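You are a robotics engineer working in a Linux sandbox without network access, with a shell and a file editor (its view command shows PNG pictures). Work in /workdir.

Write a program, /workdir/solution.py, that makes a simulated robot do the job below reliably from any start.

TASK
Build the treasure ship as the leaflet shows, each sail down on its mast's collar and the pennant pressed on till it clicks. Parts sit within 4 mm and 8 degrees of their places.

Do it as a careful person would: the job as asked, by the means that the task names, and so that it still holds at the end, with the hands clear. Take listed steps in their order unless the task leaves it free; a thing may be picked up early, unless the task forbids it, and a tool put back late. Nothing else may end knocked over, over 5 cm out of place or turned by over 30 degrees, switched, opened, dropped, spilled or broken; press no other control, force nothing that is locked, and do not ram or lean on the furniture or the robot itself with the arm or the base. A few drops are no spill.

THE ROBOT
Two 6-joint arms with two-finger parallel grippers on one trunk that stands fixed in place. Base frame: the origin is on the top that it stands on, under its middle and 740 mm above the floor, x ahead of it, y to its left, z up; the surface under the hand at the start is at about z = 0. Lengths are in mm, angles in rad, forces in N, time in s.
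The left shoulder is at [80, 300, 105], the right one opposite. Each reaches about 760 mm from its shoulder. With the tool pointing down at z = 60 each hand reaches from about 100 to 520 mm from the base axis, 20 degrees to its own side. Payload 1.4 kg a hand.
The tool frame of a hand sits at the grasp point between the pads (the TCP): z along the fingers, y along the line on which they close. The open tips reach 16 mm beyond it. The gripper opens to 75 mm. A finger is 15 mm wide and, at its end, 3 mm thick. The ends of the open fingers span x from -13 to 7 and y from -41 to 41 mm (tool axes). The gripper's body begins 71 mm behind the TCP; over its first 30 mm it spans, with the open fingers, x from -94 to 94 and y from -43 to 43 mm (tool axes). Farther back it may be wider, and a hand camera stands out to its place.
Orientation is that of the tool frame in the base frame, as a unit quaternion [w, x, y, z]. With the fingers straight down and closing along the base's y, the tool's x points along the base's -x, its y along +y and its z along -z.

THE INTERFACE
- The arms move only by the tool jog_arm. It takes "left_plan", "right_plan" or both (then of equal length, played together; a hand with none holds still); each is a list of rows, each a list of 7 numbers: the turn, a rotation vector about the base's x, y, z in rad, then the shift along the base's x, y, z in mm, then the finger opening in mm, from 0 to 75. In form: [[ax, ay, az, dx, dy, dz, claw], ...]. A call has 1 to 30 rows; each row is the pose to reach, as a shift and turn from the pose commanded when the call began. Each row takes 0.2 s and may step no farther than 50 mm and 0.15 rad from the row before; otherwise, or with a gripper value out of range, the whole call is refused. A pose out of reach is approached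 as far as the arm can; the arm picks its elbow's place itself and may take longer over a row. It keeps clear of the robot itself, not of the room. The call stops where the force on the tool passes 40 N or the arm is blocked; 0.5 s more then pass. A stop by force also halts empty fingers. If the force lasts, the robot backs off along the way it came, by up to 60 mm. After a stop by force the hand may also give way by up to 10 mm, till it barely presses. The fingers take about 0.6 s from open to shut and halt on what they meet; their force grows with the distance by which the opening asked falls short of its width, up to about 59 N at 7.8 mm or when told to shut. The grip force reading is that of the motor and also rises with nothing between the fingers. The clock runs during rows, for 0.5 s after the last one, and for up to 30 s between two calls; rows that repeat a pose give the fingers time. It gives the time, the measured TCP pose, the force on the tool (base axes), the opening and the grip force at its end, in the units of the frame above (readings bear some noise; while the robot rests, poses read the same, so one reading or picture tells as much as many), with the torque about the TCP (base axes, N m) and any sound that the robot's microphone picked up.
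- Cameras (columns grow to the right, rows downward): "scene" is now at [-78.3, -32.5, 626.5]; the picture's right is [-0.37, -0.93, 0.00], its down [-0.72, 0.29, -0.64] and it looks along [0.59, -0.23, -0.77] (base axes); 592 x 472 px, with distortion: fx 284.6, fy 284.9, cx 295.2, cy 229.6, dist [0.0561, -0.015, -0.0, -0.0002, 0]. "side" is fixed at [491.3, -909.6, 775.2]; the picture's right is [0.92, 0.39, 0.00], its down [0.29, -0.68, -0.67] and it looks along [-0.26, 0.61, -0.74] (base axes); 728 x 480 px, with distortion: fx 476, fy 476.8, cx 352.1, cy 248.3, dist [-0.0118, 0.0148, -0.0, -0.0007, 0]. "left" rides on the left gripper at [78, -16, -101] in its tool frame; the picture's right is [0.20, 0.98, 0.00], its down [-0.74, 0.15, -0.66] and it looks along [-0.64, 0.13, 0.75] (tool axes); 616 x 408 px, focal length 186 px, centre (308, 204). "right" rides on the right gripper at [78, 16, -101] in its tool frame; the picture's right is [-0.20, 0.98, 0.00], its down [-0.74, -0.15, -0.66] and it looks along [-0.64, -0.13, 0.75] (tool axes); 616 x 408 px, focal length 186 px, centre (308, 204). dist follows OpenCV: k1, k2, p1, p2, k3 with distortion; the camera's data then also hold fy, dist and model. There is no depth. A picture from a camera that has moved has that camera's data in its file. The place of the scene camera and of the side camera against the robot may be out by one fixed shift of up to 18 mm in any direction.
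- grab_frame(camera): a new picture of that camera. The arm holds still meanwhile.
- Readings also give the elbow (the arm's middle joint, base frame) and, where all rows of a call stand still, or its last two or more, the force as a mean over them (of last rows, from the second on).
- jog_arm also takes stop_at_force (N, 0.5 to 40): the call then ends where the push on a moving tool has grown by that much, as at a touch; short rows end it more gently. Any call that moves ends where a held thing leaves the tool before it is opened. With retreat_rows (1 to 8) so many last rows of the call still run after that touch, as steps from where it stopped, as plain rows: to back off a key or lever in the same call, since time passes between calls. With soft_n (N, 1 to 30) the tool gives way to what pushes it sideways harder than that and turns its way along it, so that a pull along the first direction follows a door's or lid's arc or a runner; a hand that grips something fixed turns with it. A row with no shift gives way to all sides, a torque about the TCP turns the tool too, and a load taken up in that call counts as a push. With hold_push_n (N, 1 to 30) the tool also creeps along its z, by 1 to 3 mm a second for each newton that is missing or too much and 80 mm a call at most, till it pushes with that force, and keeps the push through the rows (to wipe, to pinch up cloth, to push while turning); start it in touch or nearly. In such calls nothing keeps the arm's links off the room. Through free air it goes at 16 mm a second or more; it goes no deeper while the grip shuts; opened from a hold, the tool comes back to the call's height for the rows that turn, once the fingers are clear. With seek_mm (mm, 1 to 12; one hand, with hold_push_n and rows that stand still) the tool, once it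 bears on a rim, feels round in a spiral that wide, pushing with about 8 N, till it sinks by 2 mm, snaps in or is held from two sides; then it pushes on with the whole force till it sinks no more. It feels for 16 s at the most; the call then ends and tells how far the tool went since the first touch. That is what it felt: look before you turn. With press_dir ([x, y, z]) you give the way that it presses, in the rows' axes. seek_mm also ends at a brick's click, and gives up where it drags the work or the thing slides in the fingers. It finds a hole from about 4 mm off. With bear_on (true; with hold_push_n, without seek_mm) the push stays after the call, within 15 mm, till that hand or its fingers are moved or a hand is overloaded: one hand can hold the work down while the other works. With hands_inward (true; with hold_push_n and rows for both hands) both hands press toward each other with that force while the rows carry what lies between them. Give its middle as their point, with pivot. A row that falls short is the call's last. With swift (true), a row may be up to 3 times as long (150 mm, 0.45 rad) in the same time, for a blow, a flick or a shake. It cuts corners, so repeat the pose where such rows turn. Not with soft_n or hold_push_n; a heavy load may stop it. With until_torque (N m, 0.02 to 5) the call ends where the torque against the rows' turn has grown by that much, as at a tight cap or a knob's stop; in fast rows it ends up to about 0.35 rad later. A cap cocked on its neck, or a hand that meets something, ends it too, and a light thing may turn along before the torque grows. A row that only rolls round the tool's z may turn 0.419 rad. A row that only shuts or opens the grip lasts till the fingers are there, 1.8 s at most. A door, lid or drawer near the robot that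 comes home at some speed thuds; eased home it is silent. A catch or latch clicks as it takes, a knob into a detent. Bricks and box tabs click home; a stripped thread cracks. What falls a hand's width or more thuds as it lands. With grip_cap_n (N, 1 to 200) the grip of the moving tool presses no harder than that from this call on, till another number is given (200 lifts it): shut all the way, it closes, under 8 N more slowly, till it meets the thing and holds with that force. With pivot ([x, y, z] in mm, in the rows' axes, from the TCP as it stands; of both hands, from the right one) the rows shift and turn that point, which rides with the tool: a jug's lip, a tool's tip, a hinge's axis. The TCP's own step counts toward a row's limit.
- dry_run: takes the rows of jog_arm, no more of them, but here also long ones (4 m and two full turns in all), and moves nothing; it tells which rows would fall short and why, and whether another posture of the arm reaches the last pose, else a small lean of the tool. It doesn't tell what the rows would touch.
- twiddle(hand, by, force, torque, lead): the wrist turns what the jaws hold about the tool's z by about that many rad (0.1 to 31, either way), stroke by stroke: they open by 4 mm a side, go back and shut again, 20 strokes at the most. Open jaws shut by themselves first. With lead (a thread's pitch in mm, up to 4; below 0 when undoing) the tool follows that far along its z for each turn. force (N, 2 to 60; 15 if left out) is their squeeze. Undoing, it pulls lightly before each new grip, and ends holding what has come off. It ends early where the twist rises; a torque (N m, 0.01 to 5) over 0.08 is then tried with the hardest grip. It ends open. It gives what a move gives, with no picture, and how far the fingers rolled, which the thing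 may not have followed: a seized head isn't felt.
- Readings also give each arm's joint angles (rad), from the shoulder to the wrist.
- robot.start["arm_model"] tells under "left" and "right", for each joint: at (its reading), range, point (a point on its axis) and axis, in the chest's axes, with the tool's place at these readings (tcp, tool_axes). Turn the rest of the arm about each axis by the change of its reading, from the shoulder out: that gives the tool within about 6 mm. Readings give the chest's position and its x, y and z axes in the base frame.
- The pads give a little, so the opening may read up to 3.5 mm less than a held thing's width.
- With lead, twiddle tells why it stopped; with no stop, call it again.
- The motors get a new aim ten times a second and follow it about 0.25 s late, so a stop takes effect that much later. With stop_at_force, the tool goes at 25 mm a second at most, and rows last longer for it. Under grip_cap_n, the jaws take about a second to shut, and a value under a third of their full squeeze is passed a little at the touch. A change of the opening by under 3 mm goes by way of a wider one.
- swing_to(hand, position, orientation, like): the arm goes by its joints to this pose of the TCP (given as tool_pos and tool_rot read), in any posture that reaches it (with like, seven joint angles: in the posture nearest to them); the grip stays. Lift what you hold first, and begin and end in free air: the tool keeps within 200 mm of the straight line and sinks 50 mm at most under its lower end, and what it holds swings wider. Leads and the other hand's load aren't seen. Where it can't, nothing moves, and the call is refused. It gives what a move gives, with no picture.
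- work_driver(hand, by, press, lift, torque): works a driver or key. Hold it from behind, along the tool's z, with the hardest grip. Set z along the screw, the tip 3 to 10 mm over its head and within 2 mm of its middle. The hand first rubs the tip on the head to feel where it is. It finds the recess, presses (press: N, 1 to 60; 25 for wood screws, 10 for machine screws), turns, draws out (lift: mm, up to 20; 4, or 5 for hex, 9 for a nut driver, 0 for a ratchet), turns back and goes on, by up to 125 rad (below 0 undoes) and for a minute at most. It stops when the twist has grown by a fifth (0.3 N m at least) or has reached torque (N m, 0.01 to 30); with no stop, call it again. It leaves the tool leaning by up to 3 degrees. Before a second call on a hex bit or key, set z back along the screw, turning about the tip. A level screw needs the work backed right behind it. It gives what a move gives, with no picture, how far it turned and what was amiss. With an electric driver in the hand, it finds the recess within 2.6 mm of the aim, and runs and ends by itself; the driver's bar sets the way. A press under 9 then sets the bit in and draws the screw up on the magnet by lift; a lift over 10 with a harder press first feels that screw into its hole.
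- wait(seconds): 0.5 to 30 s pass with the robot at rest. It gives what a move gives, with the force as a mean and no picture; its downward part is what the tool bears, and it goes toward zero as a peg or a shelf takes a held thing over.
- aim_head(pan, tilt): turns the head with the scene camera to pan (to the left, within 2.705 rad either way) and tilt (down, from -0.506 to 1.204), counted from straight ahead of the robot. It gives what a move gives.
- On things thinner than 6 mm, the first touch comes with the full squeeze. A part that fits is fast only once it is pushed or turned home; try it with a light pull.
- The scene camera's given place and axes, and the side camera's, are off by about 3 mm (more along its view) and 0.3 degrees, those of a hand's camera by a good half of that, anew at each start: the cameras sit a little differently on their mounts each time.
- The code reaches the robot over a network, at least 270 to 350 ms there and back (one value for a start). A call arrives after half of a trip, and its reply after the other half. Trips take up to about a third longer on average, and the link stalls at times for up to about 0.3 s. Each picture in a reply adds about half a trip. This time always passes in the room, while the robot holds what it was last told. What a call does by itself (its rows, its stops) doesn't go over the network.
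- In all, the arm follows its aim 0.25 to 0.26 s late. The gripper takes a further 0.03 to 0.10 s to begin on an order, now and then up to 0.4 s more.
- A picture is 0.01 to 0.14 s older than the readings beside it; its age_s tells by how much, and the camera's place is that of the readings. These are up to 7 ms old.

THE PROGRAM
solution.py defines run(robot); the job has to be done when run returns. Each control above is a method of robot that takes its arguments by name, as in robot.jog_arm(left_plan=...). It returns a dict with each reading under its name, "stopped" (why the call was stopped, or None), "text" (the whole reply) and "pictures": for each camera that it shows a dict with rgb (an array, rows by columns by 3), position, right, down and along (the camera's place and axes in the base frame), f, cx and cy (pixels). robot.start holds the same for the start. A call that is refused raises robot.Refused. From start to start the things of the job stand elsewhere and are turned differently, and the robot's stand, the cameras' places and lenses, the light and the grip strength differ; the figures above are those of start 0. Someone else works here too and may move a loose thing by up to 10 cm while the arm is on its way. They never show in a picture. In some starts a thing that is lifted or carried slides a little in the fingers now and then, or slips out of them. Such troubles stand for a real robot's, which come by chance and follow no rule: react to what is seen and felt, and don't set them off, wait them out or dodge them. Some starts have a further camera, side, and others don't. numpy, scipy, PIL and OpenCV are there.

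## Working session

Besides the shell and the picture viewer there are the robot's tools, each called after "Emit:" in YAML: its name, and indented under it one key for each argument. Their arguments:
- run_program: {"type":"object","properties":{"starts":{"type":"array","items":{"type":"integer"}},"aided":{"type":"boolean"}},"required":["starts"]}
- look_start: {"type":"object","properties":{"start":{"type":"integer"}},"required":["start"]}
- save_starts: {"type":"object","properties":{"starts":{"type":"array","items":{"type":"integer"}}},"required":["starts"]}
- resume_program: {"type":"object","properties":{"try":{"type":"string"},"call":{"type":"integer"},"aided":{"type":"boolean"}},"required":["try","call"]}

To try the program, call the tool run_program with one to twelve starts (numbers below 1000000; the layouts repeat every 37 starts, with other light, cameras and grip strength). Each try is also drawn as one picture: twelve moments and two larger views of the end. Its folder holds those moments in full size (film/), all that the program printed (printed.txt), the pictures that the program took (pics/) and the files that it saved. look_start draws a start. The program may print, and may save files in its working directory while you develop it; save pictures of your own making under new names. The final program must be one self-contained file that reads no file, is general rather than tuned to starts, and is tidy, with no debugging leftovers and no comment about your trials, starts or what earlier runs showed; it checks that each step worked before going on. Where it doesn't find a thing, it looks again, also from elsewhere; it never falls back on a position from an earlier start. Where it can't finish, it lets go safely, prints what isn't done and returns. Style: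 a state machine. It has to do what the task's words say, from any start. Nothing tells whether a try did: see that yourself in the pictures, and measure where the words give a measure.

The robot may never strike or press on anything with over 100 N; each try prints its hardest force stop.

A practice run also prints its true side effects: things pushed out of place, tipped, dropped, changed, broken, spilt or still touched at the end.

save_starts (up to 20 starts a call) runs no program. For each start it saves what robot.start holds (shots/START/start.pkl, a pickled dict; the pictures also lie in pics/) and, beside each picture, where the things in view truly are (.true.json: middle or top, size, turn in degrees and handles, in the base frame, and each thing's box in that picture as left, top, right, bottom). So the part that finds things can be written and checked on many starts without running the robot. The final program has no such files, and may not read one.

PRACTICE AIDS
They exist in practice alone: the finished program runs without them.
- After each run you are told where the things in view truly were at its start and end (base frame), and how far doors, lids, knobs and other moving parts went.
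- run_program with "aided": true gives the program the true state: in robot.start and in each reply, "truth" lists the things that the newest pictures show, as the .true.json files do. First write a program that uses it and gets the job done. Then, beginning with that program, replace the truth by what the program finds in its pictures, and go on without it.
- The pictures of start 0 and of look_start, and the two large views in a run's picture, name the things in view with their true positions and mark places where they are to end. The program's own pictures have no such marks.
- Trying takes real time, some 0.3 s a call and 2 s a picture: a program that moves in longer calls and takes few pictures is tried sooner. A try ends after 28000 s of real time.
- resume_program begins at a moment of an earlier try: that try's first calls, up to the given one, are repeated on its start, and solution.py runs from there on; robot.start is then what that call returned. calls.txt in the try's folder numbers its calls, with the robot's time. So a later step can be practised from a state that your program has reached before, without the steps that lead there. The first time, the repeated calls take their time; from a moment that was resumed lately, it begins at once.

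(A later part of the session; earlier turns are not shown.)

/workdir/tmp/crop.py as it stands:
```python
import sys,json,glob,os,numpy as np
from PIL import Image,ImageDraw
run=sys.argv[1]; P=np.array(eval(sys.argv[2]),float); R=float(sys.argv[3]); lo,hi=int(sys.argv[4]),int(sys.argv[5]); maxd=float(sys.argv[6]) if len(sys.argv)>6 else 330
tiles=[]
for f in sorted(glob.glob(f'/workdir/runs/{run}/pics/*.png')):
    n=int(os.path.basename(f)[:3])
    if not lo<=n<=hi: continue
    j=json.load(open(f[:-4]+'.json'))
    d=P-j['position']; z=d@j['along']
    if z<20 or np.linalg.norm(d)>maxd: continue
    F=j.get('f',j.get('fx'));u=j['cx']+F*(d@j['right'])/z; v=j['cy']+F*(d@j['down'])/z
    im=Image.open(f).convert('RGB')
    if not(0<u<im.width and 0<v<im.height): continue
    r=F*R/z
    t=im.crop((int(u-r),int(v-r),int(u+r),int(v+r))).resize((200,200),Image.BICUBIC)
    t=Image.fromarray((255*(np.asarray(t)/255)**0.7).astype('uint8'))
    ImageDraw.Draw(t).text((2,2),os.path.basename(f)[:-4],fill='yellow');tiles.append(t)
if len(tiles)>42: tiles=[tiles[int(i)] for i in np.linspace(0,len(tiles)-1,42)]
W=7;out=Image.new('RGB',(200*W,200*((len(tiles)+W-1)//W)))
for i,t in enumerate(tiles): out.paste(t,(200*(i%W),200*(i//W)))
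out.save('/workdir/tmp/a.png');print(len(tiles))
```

```bash
cd /workdir; ./lg 036_272 0 30 "fingers"; W=260 ./lg 036_272 80 170 | grep -v "sag\|STATE gather\|STATE choose" | tail -90; cat dev/hooks.py
```

```text
1/0 fingers left 0.98 [0.4 0.4 0.1]
3/3 fingers left 0.98 [0.4 0.4 0.1]
4/3 fingers right 0.96 [ 0.2 -1.6 1.4]
6/7 fingers right 0.98 [ 0.2 -1.6 1.5]
80/286 look l | cargo 0.84 | barrel 0.65 e1.1,-2.4,-0.1 y0 t1/1 z45
80/286 in hand [-0.3 0. 0.5 -0. 0.1 -0. ] 18.6
80/286 STATE fit port barrel
82/292 look l | hull 0.89 e0.9,-2.0,-0.0 y-0 t0/0 z0 | rig 0.84 | barrel 0.73 e1.6,-2.6,0.6 y0 t1/0 z56
84/296 look l | hull 0.90 e1.0,-1.9,-0.0 y-0 t0/0 z0 | rig 0.85 | barrel 0.72 e1.8,-2.5,0.4 y0 t0/1 z52
84/296 poise 23.0 [-0.2 -0.1 22.4] [0.1 0.1 0.1]
86/300 look l | hull 0.89 e1.1,-1.9,-0.0 y-0 t0/0 z0 | rig 0.84 | barrel 0.75 e1.9,-2.4,0.1 y0 t0/1 z43
86/300 poise 15.5 [-0.2 -1.1 14.1] [0. 0.1 0.1]
88/303 look l | hull 0.89 e1.1,-2.0,-0.0 y-0 t0/0 z0 | rig 0.83 | barrel 0.76 e2.1,-2.6,0.5 y0 t0/1 z45
88/303 poise 15.5 [ 0. -0.2 15.5] [ 0. -0.1 -0. ]
89/307 lower 3 [-0.1 0.3 1.5 -0. 0. -0.1]
90/309 lower -6 [ 0.3 -1. 0.4 -0.5 -0.3 0. ]
93/316 STATE check port barrel
94/316 look l | hull 0.90 e1.1,-2.1,-0.0 y-0 t0/0 z0 | rig 0.84 | barrel 0.61 e1.2,-2.9,0.0 y0 t0/0 z30
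97/333 TEXT every row is in reach
99/335 TEXT every row is in reach
99/335 chain 14.94 1
99/335 ===== move barrel left w 20 at [ 7.1 0. 33.8] [-0.3 0. -1. ] pitch [15, 15] from [ 62. 175. -0.] LAST [190. -18. 30.] -177
99/335 STATE fetch starboard barrel
101/341 look l | hull 0.74 e1.0,-2.4,-0.0 y-0 t0/0 z0 | cargo 0.85 | barrel 0.60 e-0.9,-2.7,-0.0 y0 t0/0 z0
103/345 look l | hull 0.77 e1.0,-2.5,0.0 y-0 t0/0 z0 | cargo 0.82 | barrel 0.56 e-1.1,-2.8,-0.0 y0 t1/0 z0
105/349 look l | hull 0.80 e1.1,-2.3,0.0 y-0 t0/0 z0 | cargo 0.80 | barrel 0.56 e-1.2,-2.9,-0.0 y0 t1/0 z0
107/353 look l | hull 0.77 e1.1,-2.2,-0.0 y-0 t0/0 z0 | barrel 0.53 e-1.1,-3.1,0.0 y0 t1/0 z0
108/356 grasp [ 0. 0.1 -1.2] 18.5 20
109/356 look l | hull 0.77 e1.2,-2.2,-0.0 y-0 t0/0 z0 | barrel 0.46 e-1.9,-3.0,-0.1 y0 t1/1 z0
111/359 look l | hull 0.79 e1.1,-2.1,-0.0 y-0 t0/0 z0 | cargo 0.75 | barrel 0.46 e-1.4,-3.4,0.3 y0 t1/1 z38
111/359 in hand [ 0. 0. -1.2 0. -0. 0. ] 18.5
111/359 STATE fit starboard barrel
113/364 look l | hull 0.90 e1.1,-2.1,0.0 y-0 t0/0 z0 | rig 0.84 | barrel 0.66 e1.8,-2.3,-3.0 y0 t1/1 z57
115/368 look l | hull 0.91 e1.2,-2.0,0.0 y-0 t0/0 z0 | rig 0.83 | barrel 0.54 e1.1,-2.7,-2.4 y0 t0/1 z55
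115/368 poise 23.0 [-1.6 -0.7 22.6] [ 0.1 0.4 -0.2]
117/372 look l | hull 0.90 e1.2,-2.1,0.0 y-0 t0/0 z0 | rig 0.82 | barrel 0.60 e0.8,-2.5,-2.8 y0 t0/1 z47
117/372 poise 15.5 [ 0.4 1.7 14.2] [ 0.3 -0.3 -0.1]
119/375 look l | hull 0.91 e1.4,-2.0,0.0 y-0 t0/0 z0 | rig 0.81 | barrel 0.53 e0.7,-2.4,-2.8 y0 t0/1 z48
119/375 poise 15.5 [-1. -0.5 15.2] [-0. 0.3 -0.1]
121/379 look l | hull 0.91 e1.4,-2.0,0.0 y-0 t0/0 z0 | rig 0.82 | barrel 0.55 e0.6,-1.8,-3.1 y0 t0/1 z48
121/379 poise 15.5 [-0. 0.2 15.9] [ 0. -0. -0.2]
122/382 lower 3 [ 0.4 -0.8 5.4 -0.4 0.2 0.2]
123/385 lower -6 [-0.4 -0.3 -2.6 -0.4 -0. -0.2]
124/387 lower -12 [ 0.1 -0.4 -2.9 -0.5 -0.6 0.1]
127/394 STATE check starboard barrel
128/394 look l | hull 0.91 e1.3,-1.9,0.0 y-0 t0/0 z0 | rig 0.82 | barrel 0.80 e0.8,-1.5,-0.1 y0 t0/0 z30
128/394 chain 7.52 1
128/394 ===== move chest left w 40 at [-1.5 0. 29. ] [ 0. 0. -1.] pitch [1, 0] from [389. 48. -0.] LAST [240. 33. 30.] -117
128/394 STATE fetch chest
131/404 look l | hull 0.83 e1.2,-2.5,0.0 y-0 t0/0 z0 | chest 0.85 e1.5,-3.0,-0.5 y-0 t1/0 z0
133/408 look l | hull 0.82 e1.1,-2.6,0.0 y-0 t0/0 z0 | chest 0.86 e1.6,-3.0,-0.5 y-1 t1/0 z0
135/412 look l | hull 0.81 e1.0,-2.6,0.0 y-0 t0/0 z0 | chest 0.87 e1.7,-2.9,-0.5 y-0 t2/0 z0
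137/416 look l | hull 0.79 e0.9,-2.7,0.0 y-0 t0/0 z0 | chest 0.87 e1.8,-2.9,-0.4 y-1 t2/0 z0
138/418 grasp [-0.3 0.8 0.9] 39.5 40
139/418 look l | hull 0.79 e0.8,-2.7,0.0 y-0 t0/0 z0 | chest 0.87 e1.7,-3.0,-0.2 y-0 t2/0 z0
141/422 look l | hull 0.82 e0.8,-2.6,0.0 y-0 t0/0 z0 | chest 0.74 e1.8,-3.0,0.5 y-0 t2/0 z32
141/422 in hand [ 0.1 0. 0.9 -0. -0. 0. ] 39.5
141/422 STATE fit chest
144/430 look l | hull 0.81 e0.8,-2.6,0.0 y-0 t0/0 z0 | chest 0.84 e1.3,-2.9,0.2 y-0 t1/2 z56
146/434 look l | hull 0.78 e1.0,-2.6,0.0 y-0 t0/0 z0 | chest 0.82 e1.7,-2.9,0.1 y-0 t0/1 z51
146/434 poise 23.0 [-0.7 0.4 21.6] [-0. 0. 0.1]
148/437 look l | hull 0.78 e0.9,-2.6,0.0 y-0 t0/0 z0 | chest 0.79 e1.0,-3.1,-0.2 y-0 t0/1 z45
148/437 poise 15.5 [ 0.8 -0.7 15.3] [-0.1 -0.1 0.1]
150/441 look l | hull 0.78 e0.8,-2.6,0.0 y-0 t0/0 z0 | chest 0.83 e0.6,-2.7,-0.4 y-0 t0/1 z44
150/441 poise 15.5 [-0.6 0.6 14.1] [0.1 0. 0.2]
151/445 lower 3 [ 0.5 0.2 3. -0.1 -0. 0.1]
152/447 lower -6 [ 0.5 -0.5 0.4 -0.4 -0.2 0.1]
155/454 STATE check chest
156/454 look l | hull 0.81 e0.8,-2.6,0.0 y-0 t0/0 z0 | chest 0.83 e1.3,-2.6,-0.3 y-1 t1/0 z30
156/454 chain 7.44 1
156/454 ===== move cabin left w 52 at [-4. 0. 25.3] [ 0.3 0. -1. ] pitch [15, 15] from [391. -51. -0.] LAST [264. 81. 40.] -117
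156/454 STATE fetch cabin
158/460 look l | cabin 0.76 e2.6,-1.4,0.0 y0 t0/0 z0
160/464 look l | cabin 0.76 e2.6,-1.4,0.1 y0 t0/0 z0
162/467 look l | cabin 0.76 e2.8,-1.2,0.1 y0 t1/0 z0
164/471 look l | cabin 0.77 e2.8,-1.2,0.1 y1 t1/0 z0
165/474 grasp [-0.8 0.3 -0.9] 51.5 52
166/474 look l | cabin 0.77 e1.4,-1.6,0.2 y0 t1/0 z0
# dev hooks, exec'd after src
import time as _time, pickle as _pickle
np.set_printoptions(precision=1,suppress=True,linewidth=200)
DEV_CAP=850
DEV=dict(share={},t=0,n=0,truth=[],pic=0,t0=_time.time())
def note(*a):
    with open('log.txt','a') as f: print('%d/%.0f'%(DEV['n'],DEV['t']),*[round(float(x),2) if isinstance(x,(float,np.floating)) else x for x in a],file=f)
def dd(a,b): return difference(a,b)*[1,1,1,1/DEG,1/DEG,1/DEG]
class Spy:
    def __init__(s,r): s._r=r;s.start=r.start;s.Refused=r.Refused
    def __getattr__(s,n):
        def f(**k):
            DEV['dry']=DEV.get('dry',0)+(n=='dry_run');assert DEV['n']-0.8*DEV['dry']<DEV_CAP,'cap'
            r=getattr(s._r,n)(**k);DEV['n']+=1;DEV['t']=r.get('time_s',DEV['t'])
            if 'left_tool_pos' in r: DEV['last']=r
            if n=='grab_frame': DEV['truth']=r.get('truth',[]);DEV['picture']=r['pictures'][k['camera']]
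            for t in r['text'].split('\n'):
                if t and t!='taken' and not t.startswith(('left_','right_','time_s','chest','head pan','stops so far')) and t!='done' and 'allow a turn' not in t: note('TEXT',t[:200])
            return r
        return f
_TN={'hull':('ship hull',0,0,29),'short mast':('short mast',0,0,73),'tall mast':('tall mast',0,0,100),'small sail':('small sail',-16.5,1.2,37),'large sail':('large sail',-27.1,.95,50),'cabin':('ship cabin',0,0,14),'roof':('cabin roof',0,0,13),'chest':('treasure chest',0,0,14.5),'barrel':('barrel',0,0,15),'rudder':('rudder',-13.5,0,28),'pennant':('masthead pennant',-13.2,0,13),'rigging tray':('ship rigging tray',0,0,13),'cargo tray':('ship cargo tray',0,0,12),'leaflet':('treasure ship leaflet',0,0,133)}
def truth_of(th):
    nm,*c=_TN[th.kind.name];c=apply(th.pose,c);L=[t for t in DEV['truth'] if t['name']==nm]
    if not L: return ''
    t=min(L,key=lambda t:norm(t['centre']-c));per=360/th.kind.folds
    return 'e%.1f,%.1f,%.1f y%.0f t%.0f/%.0f z%.0f'%(*(c-t['centre']),(heading(th.pose)/DEG-t['yaw']+per/2)%per-per/2 if per>20 else 0,lean(th.pose)/DEG,t['tilt'],t['foot_top_z'][0])
def dev_look(rig,arm,view,found):
    things,found=list(found),list(found.values())
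    note('look',arm.side[0] if arm else 's',*['| %s %.2f%s %s'%(t.kind.name,q,{1.:'*',6.:'**'}.get(DEV['share'].pop(t,0),''),truth_of(t) if 'tray' not in t.kind.name else '') for t,q in zip(things,found) if q==q or t.kind.pinches])
    if arm: view.pose=arm.camera.pose
    import os;os.makedirs('looks',exist_ok=True)
    _pickle.dump(dict(pic={**DEV['picture'],'rgb':cv2.imencode('.png',DEV['picture']['rgb'])[1]},truth=DEV['truth'],pose=view.pose,tool=arm and arm.tool.pose,width=arm and arm.width,all=[(t.kind.name,t.pose) for t in rig.things],things=[(t.kind.name,t.pose,q) for t,q in zip(things,found)]),open('looks/%d.pkl'%DEV['n'],'wb'))
def dev_suspect(tag,s,score):
    th=Thing(s.kind);th.local=s.pose
    if s.odds>0 and score!=0:
        with open('suspects.txt','a') as f: print(DEV['n'],tag,s.kind.name,'|%.2f %.2f|'%(s.odds,score or 0),th.middle.round(),truth_of(th),file=f)
def dev_move(m):
    t=[m.source@m.grasp,m.target@m.grasp]
    note('===== move',m.thing.kind.name,m.arm.side,'w',m.width,'at',m.grasp[:3,3],m.grasp[:3,2],'pitch',[round(180-lean(a)/DEG) for a in t],'from',m.source[:3,3].round(),'LAST' if m.last else 'to',m.target[:3,3].round(),round(heading(m.target)/DEG))
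def _consts():
    ks=[k for k in list(globals().values()) if isinstance(k,Kind)]
    return {**{'k'+k.name:k for k in ks},**{'s'+k.name:k.shape for k in ks},**{'p'+s.name:s for s in STEPS},**{'g'+n:v for n,v in list(globals().items()) if isinstance(v,type) and v.__module__==Kind.__module__}}
def dev_save(job,state):
    import os;os.makedirs('states',exist_ok=True);ids={id(v):k for k,v in _consts().items()}
    class P(_pickle.Pickler):
        def persistent_id(s,o): return 'robot' if isinstance(o,Spy) else ids.get(id(o))
    with open('states/%d.pkl'%DEV['n'],'wb') as f: P(f).dump((job,state.__name__))
def dev_load(path,robot=None):
    c={**_consts(),'robot':robot}
    class U(_pickle.Unpickler):
        def persistent_load(s,k): return c[k]
        def find_class(s,m,n):
            if n=='Move':
                class M(Move):
                    def __new__(k,*a): return Move(*a[-7:])
                return M
            return super().find_class(m,n)
    return U(open(path,'rb')).load()
Setback.__reduce__=lambda s:(Setback.__new__,(type(s),),s.__dict__)
def dev_resume(robot,path):
    import os
    job,state=dev_load(path,Spy(robot));DEV['n']=int(os.path.basename(path)[:-4]);job.survey=getattr(job,state);job.run()
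def dev_end(job):
    for n,t in job.fitted.items(): note('END',n,dd(t.local,shift([s for s in STEPS if s.name==n][0].seat)))
    print(DEV['n'],round(_time.time()-DEV['t0']),round(_time.process_time()),__import__("resource").getrusage(0).ru_maxrss//1000)

_run=run
def run(robot):
    try: _run(robot)
    except AssertionError as e: print('cut off:',e)
```

```bash
cd /workdir; sed -e 's/resize((200,200)/resize((340,340)/; s/200\*/340*/g; s/W=7/W=4/' tmp/crop.py > tmp/crop2.py; python tmp/crop2.py 035_start272 "(207,-25,45)" 48 110 165; cp tmp/a.png tmp/b.png; ls runs/036_start272/pics | grep png | sed -n '30,62p' | tr '\n' ' '; python tmp/crop2.py 036_start272 "(207,-25,45)" 48 108 165 200; sed -n '80,135p' runs/035_start272/calls.txt | awk '{printf "%s:%s:%s ",$1,$2,substr($4,1,1)}'
```

```text
10
088_left.png 090_left.png 093_left.png 095_left.png 097_left.png 099_left.png 102_left.png 104_left.png 106_left.png 108_left.png 111_left.png 113_left.png 120_left.png 128_left.png 130_left.png 132_left.png 135_left.png 137_left.png 139_left.png 141_left.png 143_left.png 145_left.png 148_left.png 150_left.png 158_left.png 161_left.png 163_left.png 165_left.png 168_left.png 170_left.png 172_left.png 175_left.png 177_left.png 10
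80:329.6:g 81:333.4:j 82:333.7:g 83:337.4:j 84:337.7:g 85:339.9:j 86:340.2:g 87:342.9:j 88:343.3:g 89:349.1:j 90:349.4:g 91:352.6:j 92:352.9:g 93:356.3:j 94:356.7:g 95:359.9:j 96:360.2:g 97:363.4:j 98:366.1:j 99:368.7:j 100:370.1:j 101:372.6:j 102:372.9:g 103:391.9:j 104:394.2:j 105:394.5:d 106:396.0:j 107:396.4:d 108:402.1:j 109:402.4:g 110:406.0:j 111:406.4:g 112:410.0:j 113:410.4:g 114:414.1:j 115:414.5:g 116:416.6:j 117:417.0:g 118:419.7:j 119:420.0:g 120:425.7:j 121:426.1:g 122:429.3:j 123:429.6:g 124:433.1:j 125:433.4:g 126:436.6:j 127:439.3:j 128:442.0:j 129:443.4:j 130:445.9:j 131:446.2:g 132:454.6:j 133:456.6:j 134:457.0:g 135:460.2:j 
```

View /workdir/tmp/b.png

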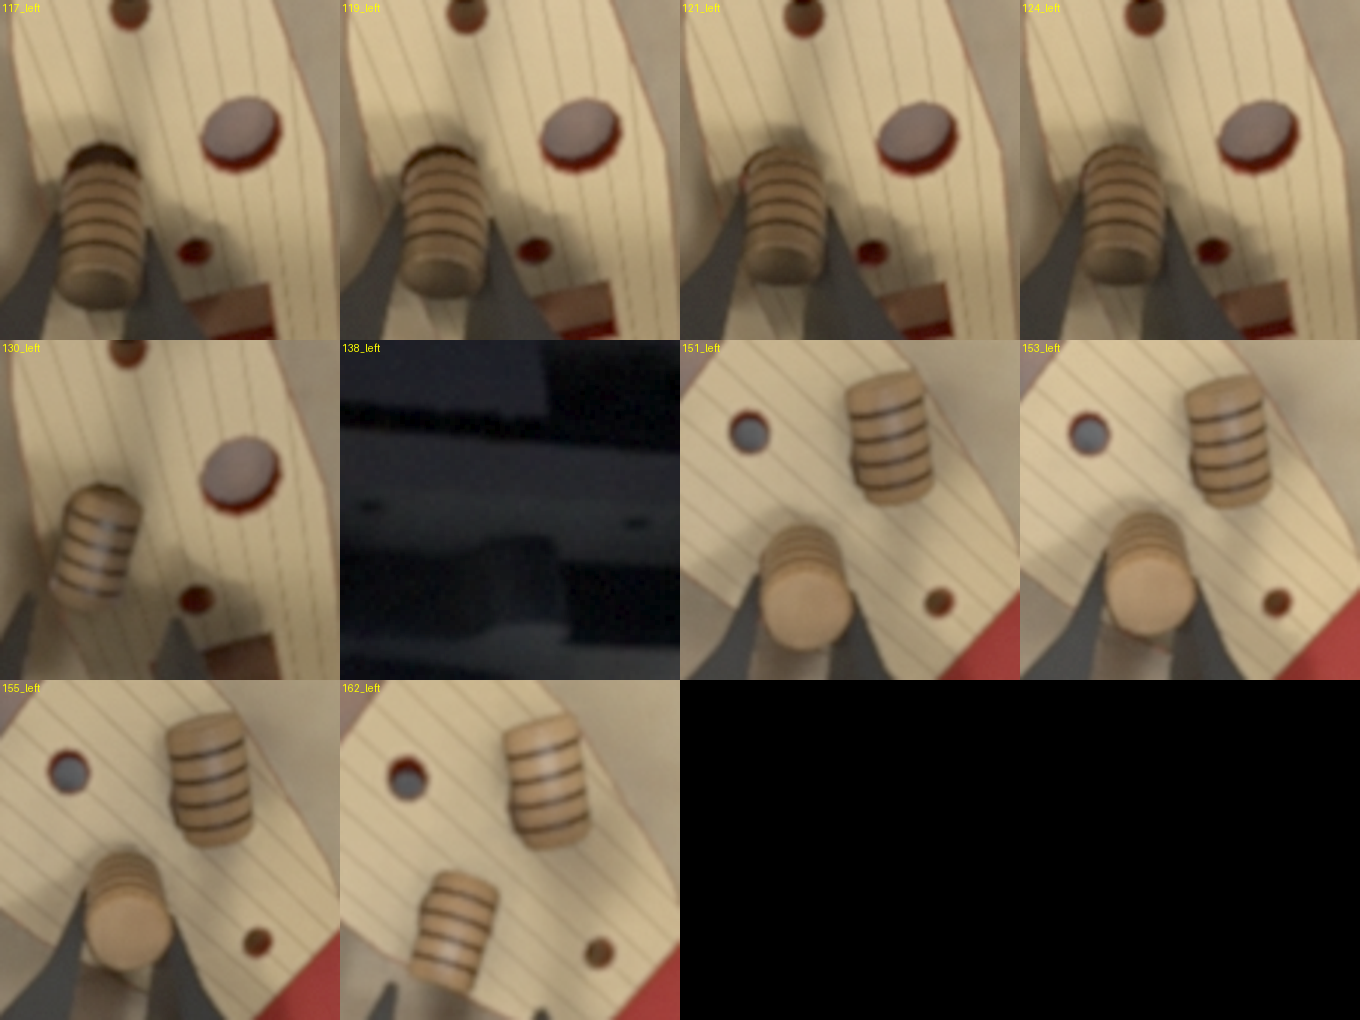

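View /workdir/tmp/a.png

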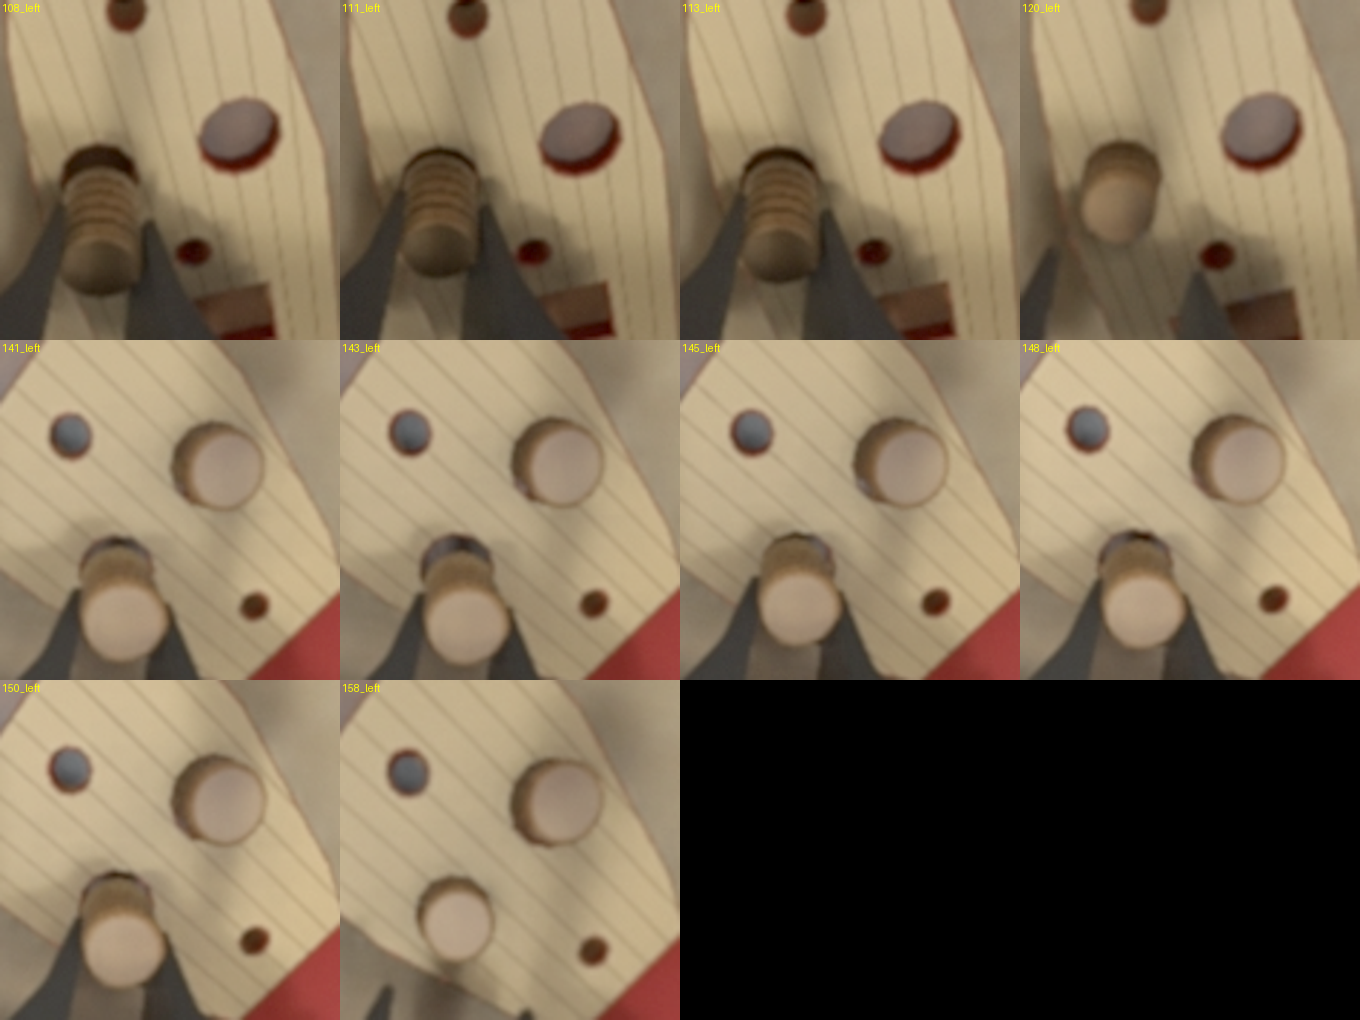

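```bash
cd /workdir; cat src/50_sight.py; grep -n -i -B1 -A8 "barrel" src/45_parts.py | head -120
```

```text
# --------------------------------------------------------------------------
# Sight: fitting the edges of shapes to pictures.
# --------------------------------------------------------------------------

EDGE_WEIGHTS = np.array([1.0, 0.3, 0.8, 1.2, 0.6])
SWELL = 0.35
Sighting = namedtuple("Sighting", "pose covariance quality telltale count")  # Telltale: the quality at the most important edges.


def spread(across, up, tilt, spin):
    """The covariance of a pose from its deviations in mm and degrees."""
    return np.diag(np.array([across, across, up, tilt * DEG, tilt * DEG, spin * DEG]) ** 2)


def hue_of(rgb):
    """Two log ratios of the colour channels, which shading leaves alone."""
    logs = np.log(np.asarray(rgb, np.float32) + 8)
    return np.stack([logs[..., 0] - logs[..., 1], logs[..., 1] - logs[..., 2]], -1)


PAINT_HUES = hue_of(list(PAINTS.values()))


def likeness(rgb, paints):
    """How well colours agree with paints, from 0 to 1."""
    seen, pure = hue_of(rgb), PAINT_HUES[paints]
    faded = pure * np.clip((seen * pure).sum(-1) / ((pure * pure).sum(-1) + 1e-6), 0.6, 1.2)[..., None]
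    off = (seen - faded) / ((0.11, 0.15) + 0.12 * norm(pure)[..., None])
    return np.where(paints == PAINT["any"], 1.0, np.exp(-0.5 * (off ** 2).sum(-1)))


def evenly_sharp(rgb):
    """A picture with its grain smoothed, and sharpened by as much as its strongest edges are blurred."""
    grey = rgb.mean(-1)
    fine, coarse = (np.hypot(*np.gradient(image)) for image in (grey, cv2.GaussianBlur(grey, (0, 0), 1.0)))
    strongest = coarse >= max(np.percentile(coarse, 99), 1e-6)
    blur = 1 / max(np.median(fine[strongest] / coarse[strongest]) ** 2 - 1, 0.5)
    rgb = cv2.GaussianBlur(rgb, (0, 0), 0.55)
    return np.maximum(rgb + max(0.0, 2 * float(blur) - 1) * (rgb - cv2.GaussianBlur(rgb, (0, 0), 1.0)), 0)


class View:
    """A picture without distortion, and the pose of the camera that took it."""

    def __init__(self, picture):
        self.pose = make_pose(picture["position"], np.transpose([picture[axis] for axis in ("right", "down", "along")]))
        self.focal, self.centre = picture["f"], np.array([picture["cx"], picture["cy"]]) - 0.5
        rgb = np.asarray(picture["rgb"], np.float32)
        self.size = np.array(rgb.shape[1::-1])
        self.clear = np.ones(rgb.shape[:2], np.float32)
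        if "dist" in picture:
            ideal = np.array([[self.focal, 0, self.centre[0]], [0, self.focal, self.centre[1]], [0, 0, 1]])
            lens = ideal.copy()
            lens[1, 1] = picture["fy"]
            maps = cv2.initUndistortRectifyMap(lens, np.array(picture["dist"], float), None, ideal, tuple(self.size), cv2.CV_32F)
            rgb = cv2.remap(rgb, *maps, cv2.INTER_CUBIC, borderMode=cv2.BORDER_REPLICATE).clip(0, 255)
            self.clear = cv2.remap(self.clear, *maps, cv2.INTER_NEAREST)
        self.rgb = evenly_sharp(rgb)

    @property
    def eye(self):
        return self.pose[:3, 3]

    def cast_at(self, points, paint):
        """How far the hue at some points is off that of their paint."""
        shown = points[self.shows(points)]
        return np.median(hue_of(self.sample(self.project(shown)[0])), axis=0) - PAINT_HUES[PAINT[paint]] if len(shown) else np.zeros(2)

    def balance(self, cast):
        """Take out a colour cast."""
        self.rgb = np.maximum((self.rgb + 8) * np.exp([-cast[0], 0, cast[1]], dtype=np.float32) - 8, 0)

    def halved(self):
        small = copy.copy(self)
        small.rgb, small.clear = cv2.pyrDown(self.rgb), self.clear[::2, ::2].copy()
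        small.focal, small.centre, small.size = self.focal / 2, self.centre / 2, (self.size + 1) // 2
        return small

    def project(self, points):
        """Pixels and depths of points in the base frame."""
        local = (points - self.pose[:3, 3]) @ self.pose[:3, :3]
        return local[..., :2] / np.maximum(local[..., 2:], 1.0) * self.focal + self.centre, local[..., 2]

    def blot(self, image, solids, pose):
        """Clear the pixels of an image that solids cover."""
        for solid in solids:
            pixels, depth = self.project(apply(pose, solid.rings.reshape(-1, 3)))
            if (depth > 1).any():
                cv2.fillConvexPoly(image, cv2.convexHull(np.round(pixels).astype(np.int32)), 0)

    def blot_balls(self, balls):
        """Take what these balls cover as hidden."""
        columns, rows = np.meshgrid(np.arange(0, self.size[0], 4), np.arange(0, self.size[1], 4))
        rays = unit(np.insert((np.stack([columns, rows], -1) - self.centre) / self.focal, 2, 1.0, axis=-1))
        centres = apply(inverse(self.pose), balls[:, :3])
        free = (rays @ centres.T < np.sqrt(np.maximum(norm(centres) ** 2 - balls[:, 3] ** 2, 0))).all(-1)
        self.clear = self.clear * cv2.resize(free.astype(np.float32), tuple(self.size))

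    def sample(self, pixels, image=None):
        flat = pixels.reshape(len(pixels), -1, 2).astype(np.float32)
        image = self.rgb if image is None else image
        found = cv2.remap(image, flat, None, cv2.INTER_LINEAR, borderMode=cv2.BORDER_REPLICATE)
        return found.reshape(pixels.shape[:-1] + image.shape[2:])

    def shows(self, points, screens=()):
        """Which points lie in the picture and behind none of the screens, each a shape and its pose."""
        pixels, depth = self.project(points)
        shown = (depth > 25) & (pixels > 3).all(1) & (pixels < self.size - 4).all(1)
        if shown.any():
            shown &= self.sample(pixels, self.clear) > 0.99
            shown[shown] = unscreened(points[shown], self.pose[:3, 3], screens)
        return shown


def unscreened(points, eye, screens):
    free = np.ones(len(points), bool)
    for shape, pose in screens:
        close = free & (norm(np.cross(unit(points - eye), apply(pose, shape.middle) - eye)) < shape.radius + 2)
        if close.any():
            back = inverse(pose)
            lifted = points[close] + 3 * unit(eye - points[close])
            free[close] = ~shape.hides(apply(back, lifted), apply(back, eye), 0.8)
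    return free


class Edges:
    """The edges of a shape at one pose in one view, and the picture's edges that lie near them."""

    STEP, PEAKS, FEWEST = 0.5, 7, 8

    def __init__(self, view, shape, pose, screens):
        self.view = view
        index, points, kinds, paints, inward = shape.edges_seen_from(apply(inverse(pose), view.eye))
        points = apply(pose, points)
        pixels, depth = view.project(points)
        tangents = (view.project(points + 0.01 * shape.directions[index] @ pose[:3, :3].T)[0] - pixels) * 100
        covered = np.cumsum(norm(tangents) * shape.lengths[index] * view.shows(points, screens))
        keep = np.flatnonzero(np.diff(covered // max(1.7, covered.max(initial=0) / 420), prepend=0))
        self.count, self.index, self.kinds, self.paints = len(keep), index[keep], kinds[keep], paints[keep]
        self.points, self.pixels, self.tangents = points[keep], pixels[keep], unit(tangents[keep])
        normals = self.tangents[:, ::-1] * (1, -1)
        paint_side = view.project(self.points + 0.1 * inward[keep] @ pose[:3, :3].T)[0] - self.pixels
        self.normals = normals * np.where((normals * paint_side).sum(1) < 0, -1, 1)[:, None]
        slope = np.c_[self.normals * view.focal, -(self.normals * (self.pixels - view.centre)).sum(1)]
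        slope = slope / depth[keep, None] @ view.pose[:3, :3].T
        self.jacobian = np.c_[slope, np.cross(self.points - pose[:3, 3], slope), self.kinds == OUTLINE]
        self.weights = EDGE_WEIGHTS[self.kinds] * shape.importance[self.index]
        self.worth = 1 / (1 + self.weights.sum() / 45)
        self.leeway = max(0.8, 0.6 * view.focal / max(60, depth.mean()))

    def search(self, reach):
        """Find the strongest edges of the picture within so many pixels across each edge point."""
        steps = np.arange(-reach - 2, reach + 2.01, self.STEP)
        line = self.pixels[:, None] + steps[:, None] * self.normals[:, None]
        profile = sum(self.view.sample(line + k * self.tangents[:, None]) for k in (-1.0, 0.0, 1.0)) / 3
        grey = profile.mean(-1)
        change = profile[:, 5:-3] - profile[:, 3:-5]
        rise = change.mean(-1)
        response = np.sqrt(rise ** 2 + 2.5 * change.var(-1))
        response = np.where((self.kinds == DARK_INSIDE)[:, None], rise, response)
        valley = (grey[:, 1:-7] + grey[:, 7:-1]) / 2 - grey[:, 4:-4] - 0.3 * np.abs(grey[:, 1:-7] - grey[:, 7:-1])
        response = np.where((self.kinds == DARK_LINE)[:, None], valley, response)
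        before, peak, after = response[:, :-2], response[:, 1:-1], response[:, 2:]
        contrast = np.maximum(peak, 0) / (1.6 + 0.035 * grey[:, 5:-5])
        colour = likeness(profile[:, 8:-2], self.paints[:, None])
        strength = contrast ** 2 / (1 + contrast ** 2) * (0.25 + 0.75 * np.sqrt(colour)) * ((peak > before) & (peak >= after))
        offsets = steps[5:-5] + self.STEP * np.clip((after - before) / np.maximum(4 * peak - 2 * before - 2 * after, 1e-6), -1, 1)
        best = np.argsort(-strength, axis=1)[:, :self.PEAKS]
        self.strengths, self.offsets = np.take_along_axis(strength, best, 1), np.take_along_axis(offsets, best, 1)

    def match(self, moved, blur):
        """For edges moved by so many pixels: their support, where they are drawn to, and how firmly."""
        pull = self.strengths * np.exp(-0.5 * ((self.offsets - moved[..., None]) / blur) ** 2)
        total = pull.sum(-1) + 1e-9
        return pull.max(-1), (pull * self.offsets).sum(-1) / total, self.weights * total / (total + 0.25)

    def equations(self, step, blur):
        """The normal equations at each of several steps of the pose."""
        _, aim, firmness = self.match(step @ self.jacobian.T, blur)
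        weighted = self.jacobian.T * (firmness * self.worth / (0.45 * blur) ** 2)[..., None, :]
        return weighted @ self.jacobian, (weighted @ aim[..., None])[..., 0]

    def support(self, step, blur):
        return self.match(step @ self.jacobian.T, blur)[0] @ self.weights / self.weights.sum()

    def rough_support(self, steps, blur):
        """The support of many steps, read from a table."""
        table = self.match(np.arange(-24, 25)[:, None] * 0.5 * blur, blur)[0]
        rows = np.clip(steps @ self.jacobian.T / (0.5 * blur) + 24.5, 0, 48).astype(int)
        return table[rows, np.arange(self.count)] @ self.weights


def fit_shape(view, shape, pose, covariance, screens=()):
    """Move a shape within its doubt till its edges agree with the picture.

    A seventh unknown is the share of a pixel by which blur swells or shrinks the outline.
    """
    doubt = np.pad(covariance, (0, 1)) + np.diag([0] * 6 + [SWELL ** 2])
    prior, taken = np.linalg.inv(doubt), np.zeros(7)
    for widest in (30.0, 1.2, 0.5):
        edges = Edges(view, shape, nudged(pose, taken[:6]), screens)
        if edges.count < Edges.FEWEST:
            return Sighting(pose, covariance, 0.0, 0.0, 0)
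        pixels = float(np.clip(np.sqrt(((edges.jacobian @ doubt) * edges.jacobian).sum(1).mean()), 0.5, widest))
        if pixels > 9 and edges.count > 150:
            taken[:6] = difference(fit_shape(view.halved(), shape, pose, covariance, screens).pose, pose)
            continue
        edges.search(math.ceil(2.8 * min(pixels, 12) + 1.5))
        steps, blur = np.zeros((1, 7)), float(np.clip(0.3 * pixels, 1.0, 3.5))
        if widest > 2:
            draws = np.random.default_rng(0).normal(size=(int(60 + 30 * min(pixels, 9) ** 2), 7)) @ np.linalg.cholesky(doubt).T
            steps = np.vstack([steps, draws[np.argsort(-edges.rough_support(draws, blur))[:14]]])
        for blur in np.geomspace(1.3 * blur, 0.7, 9 if widest > 2 else 5):
            matrix, vector = edges.equations(steps, blur)
            steps = np.linalg.solve(matrix + prior, (vector - prior @ taken)[..., None])[..., 0]
        support = edges.support(steps, edges.leeway)
        best = np.argmax(support - 0.004 * (((steps + taken) @ prior) * (steps + taken)).sum(1))
        taken[:6] = difference(nudged(nudged(pose, taken[:6]), steps[best, :6]), pose)
    important = shape.importance[edges.index] == shape.importance.max()
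    telltale = edges.match(edges.jacobian @ steps[best], edges.leeway)[0] @ important / (important.sum() + 3)
    return Sighting(nudged(pose, taken[:6]), np.linalg.inv(matrix[best] + prior)[:6, :6], support[best], telltale, edges.count)


def paint_agreement(view, shape, pose, screens):
    """How well the picture's colours agree with those of a shape's faces."""
    points = apply(pose, shape.skin)
    facing = (shape.skin_normals @ pose[:3, :3].T * unit(view.eye - points)).sum(1)
    weights = np.maximum(facing, 0) * view.shows(points, screens)
    return likeness(view.sample(view.project(points)[0]), shape.skin_paints) @ weights / (weights.sum() + 1e-6)
5-DECK, TRAY_FLOOR = 40.0, 8.0
6:SLOT_X, MIZZEN_X, CABIN_X, CHEST_X, MAIN_X, BARREL_X, FORE_X = -127.85, -105.8, -68.75, -13.8, 20.25, 54.25, 94.25
7-Pinch = namedtuple("Pinch", "point axis width cost")
8-
9-
10-class Kind:
11-    """A sort of thing: its shape, in how many turns about z it looks alike, where it can be pinched,
12-    and where it can be pushed to swing it round a mast."""
13-
14-    ROUND = 24
--
33-            alike = (self.symmetries[:, :3, :3] @ down) @ np.transpose(downs)
34:            if footing > max(0.5, -0.05 * offset) and (np.abs(alike) if self is BARREL else alike).max() < 0.93:
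35-                downs.append(np.array(down))
36-        poses = [turn(1, math.acos(-np.clip(d[2], -1, 1))) @ turn(2, -math.atan2(d[1], d[0] + 1e-9)) for d in downs]
37-        return [shift(*-apply(pose, self.shape.middle)[:2], -apply(pose, self.shape.corners)[:, 2].min()) @ pose for pose in poses]
38-
39-
40-def pinch_row(height, axis, width, cost, aside):
41-    """A pinch through the middle, and one to either side of it."""
42-    return [Pinch(height * Z + k * aside * np.cross(Z, axis), axis, width, cost + 1.5 * abs(k)) for k in (0, -1, 1)]
--
51-    holes = [rectangle(12, 7.7, SLOT_X), circle(9.7, MIZZEN_X), rectangle(30, 42.1, CHEST_X), circle(11.5, MAIN_X),
52:             circle(22.4, BARREL_X, 20), circle(22.4, BARREL_X, -20), circle(9.7, FORE_X)]
53-    return Kind("hull", Shape([body, bow] + pins, [loop(level(hole, DECK), Z, DARK_INSIDE, "deck") for hole in holes], 2.0))
54-
55-
56:def barrel_kind():
57-    rim = circle(19.8)
58-    hoops = [loop(level(rim, z), level(unit(rim), 0), DARK_LINE, "wood") for z in (5.6, 11.6, 17.6, 23.6)]
59:    return Kind("barrel", Shape([prism(rim, 0, 29.5, "wood", 1.5)], hoops), Kind.ROUND,
60-                [Pinch((0, 0, 22), Y, 20, 0), Pinch((0, 0, 16), Y, 20, 0)])
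61-
62-
63-def chest_kind():
64-    arc = [(13.9, 19.4), (12.1, 23.6), (7, 27)]
65-    lid = plate(arc + [(0, 28.2)] + [(-x, z) for x, z in arc[::-1]], -20, 20, "yellow", 0.8)
66-    return Kind("chest", Shape([prism(rectangle(27.8, 39.9), 0, 19.4, "brown", 0.3), lid]), 2,
67-                pinch_row(19, Y, 40, 0, 7) + pinch_row(12, X, 28, 0, 10) + [Pinch((0, 0, 16), X, 28, 1.5)])
--
156-
157:HULL, BARREL, CHEST, CABIN, ROOF = hull_kind(), barrel_kind(), chest_kind(), cabin_kind(), roof_kind()
158-RUDDER, PENNANT, LEAFLET = rudder_kind(), pennant_kind(), leaflet_kind()
159-SHORT_MAST, TALL_MAST = mast_kind("short mast", 8, 66, 146), mast_kind("tall mast", 10, 84, 200)
160-SMALL_SAIL = sail_kind("small sail", "canvas", 8, 12.9, 45.8, 74)
161-LARGE_SAIL = sail_kind("large sail", "red", 10, 17.9, 72.1, 100)
162-PEGS, RACK_HOLES = ((-10, 5), (-40, -75), (75, -75)), ((-70, 85), (0, 85), (70, 85))
163-RIGGING_TRAY = tray_kind("rigging tray", [(rectangle(180, 30, 0, 85), 25.8)] + [(circle(7, x, y, 10), 23) for x, y in PEGS])
164-CARGO_TRAY = tray_kind("cargo tray", [(rectangle(50, 22, -65, 70), 23.5)])
165-BARE_TRAY = tray_kind("tray", [])
--
171-Step = namedtuple("Step", "name kind bearer seat clear entries")
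172:STEPS = (Step("port barrel", BARREL, None, (BARREL_X, 20, DECK - 10), 10, (10,)),
173:         Step("starboard barrel", BARREL, None, (BARREL_X, -20, DECK - 10), 10, (10,)),
174-         Step("chest", CHEST, None, (CHEST_X, 0, DECK - 10), 10, (10,)),
175-         Step("cabin", CABIN, None, (CABIN_X, 0, DECK), 8, (7.5,)),
176-         Step("roof", ROOF, "cabin", (0, 0, 20.5), 8, (7,)),
177-         Step("rudder", RUDDER, None, (SLOT_X, 0, DECK - 34), 34, (18,)),
178-         Step("aft mast", SHORT_MAST, None, (MIZZEN_X, 0, DECK - 24), 24, (24,)),
179-         Step("tall mast", TALL_MAST, None, (MAIN_X, 0, DECK - 24), 24, (24,)),
180-         Step("fore mast", SHORT_MAST, None, (FORE_X, 0, DECK - 24), 24, (24,)),
181-         Step("aft sail", SMALL_SAIL, "aft mast", (0, 0, 66), 80, (80, 34)),
```

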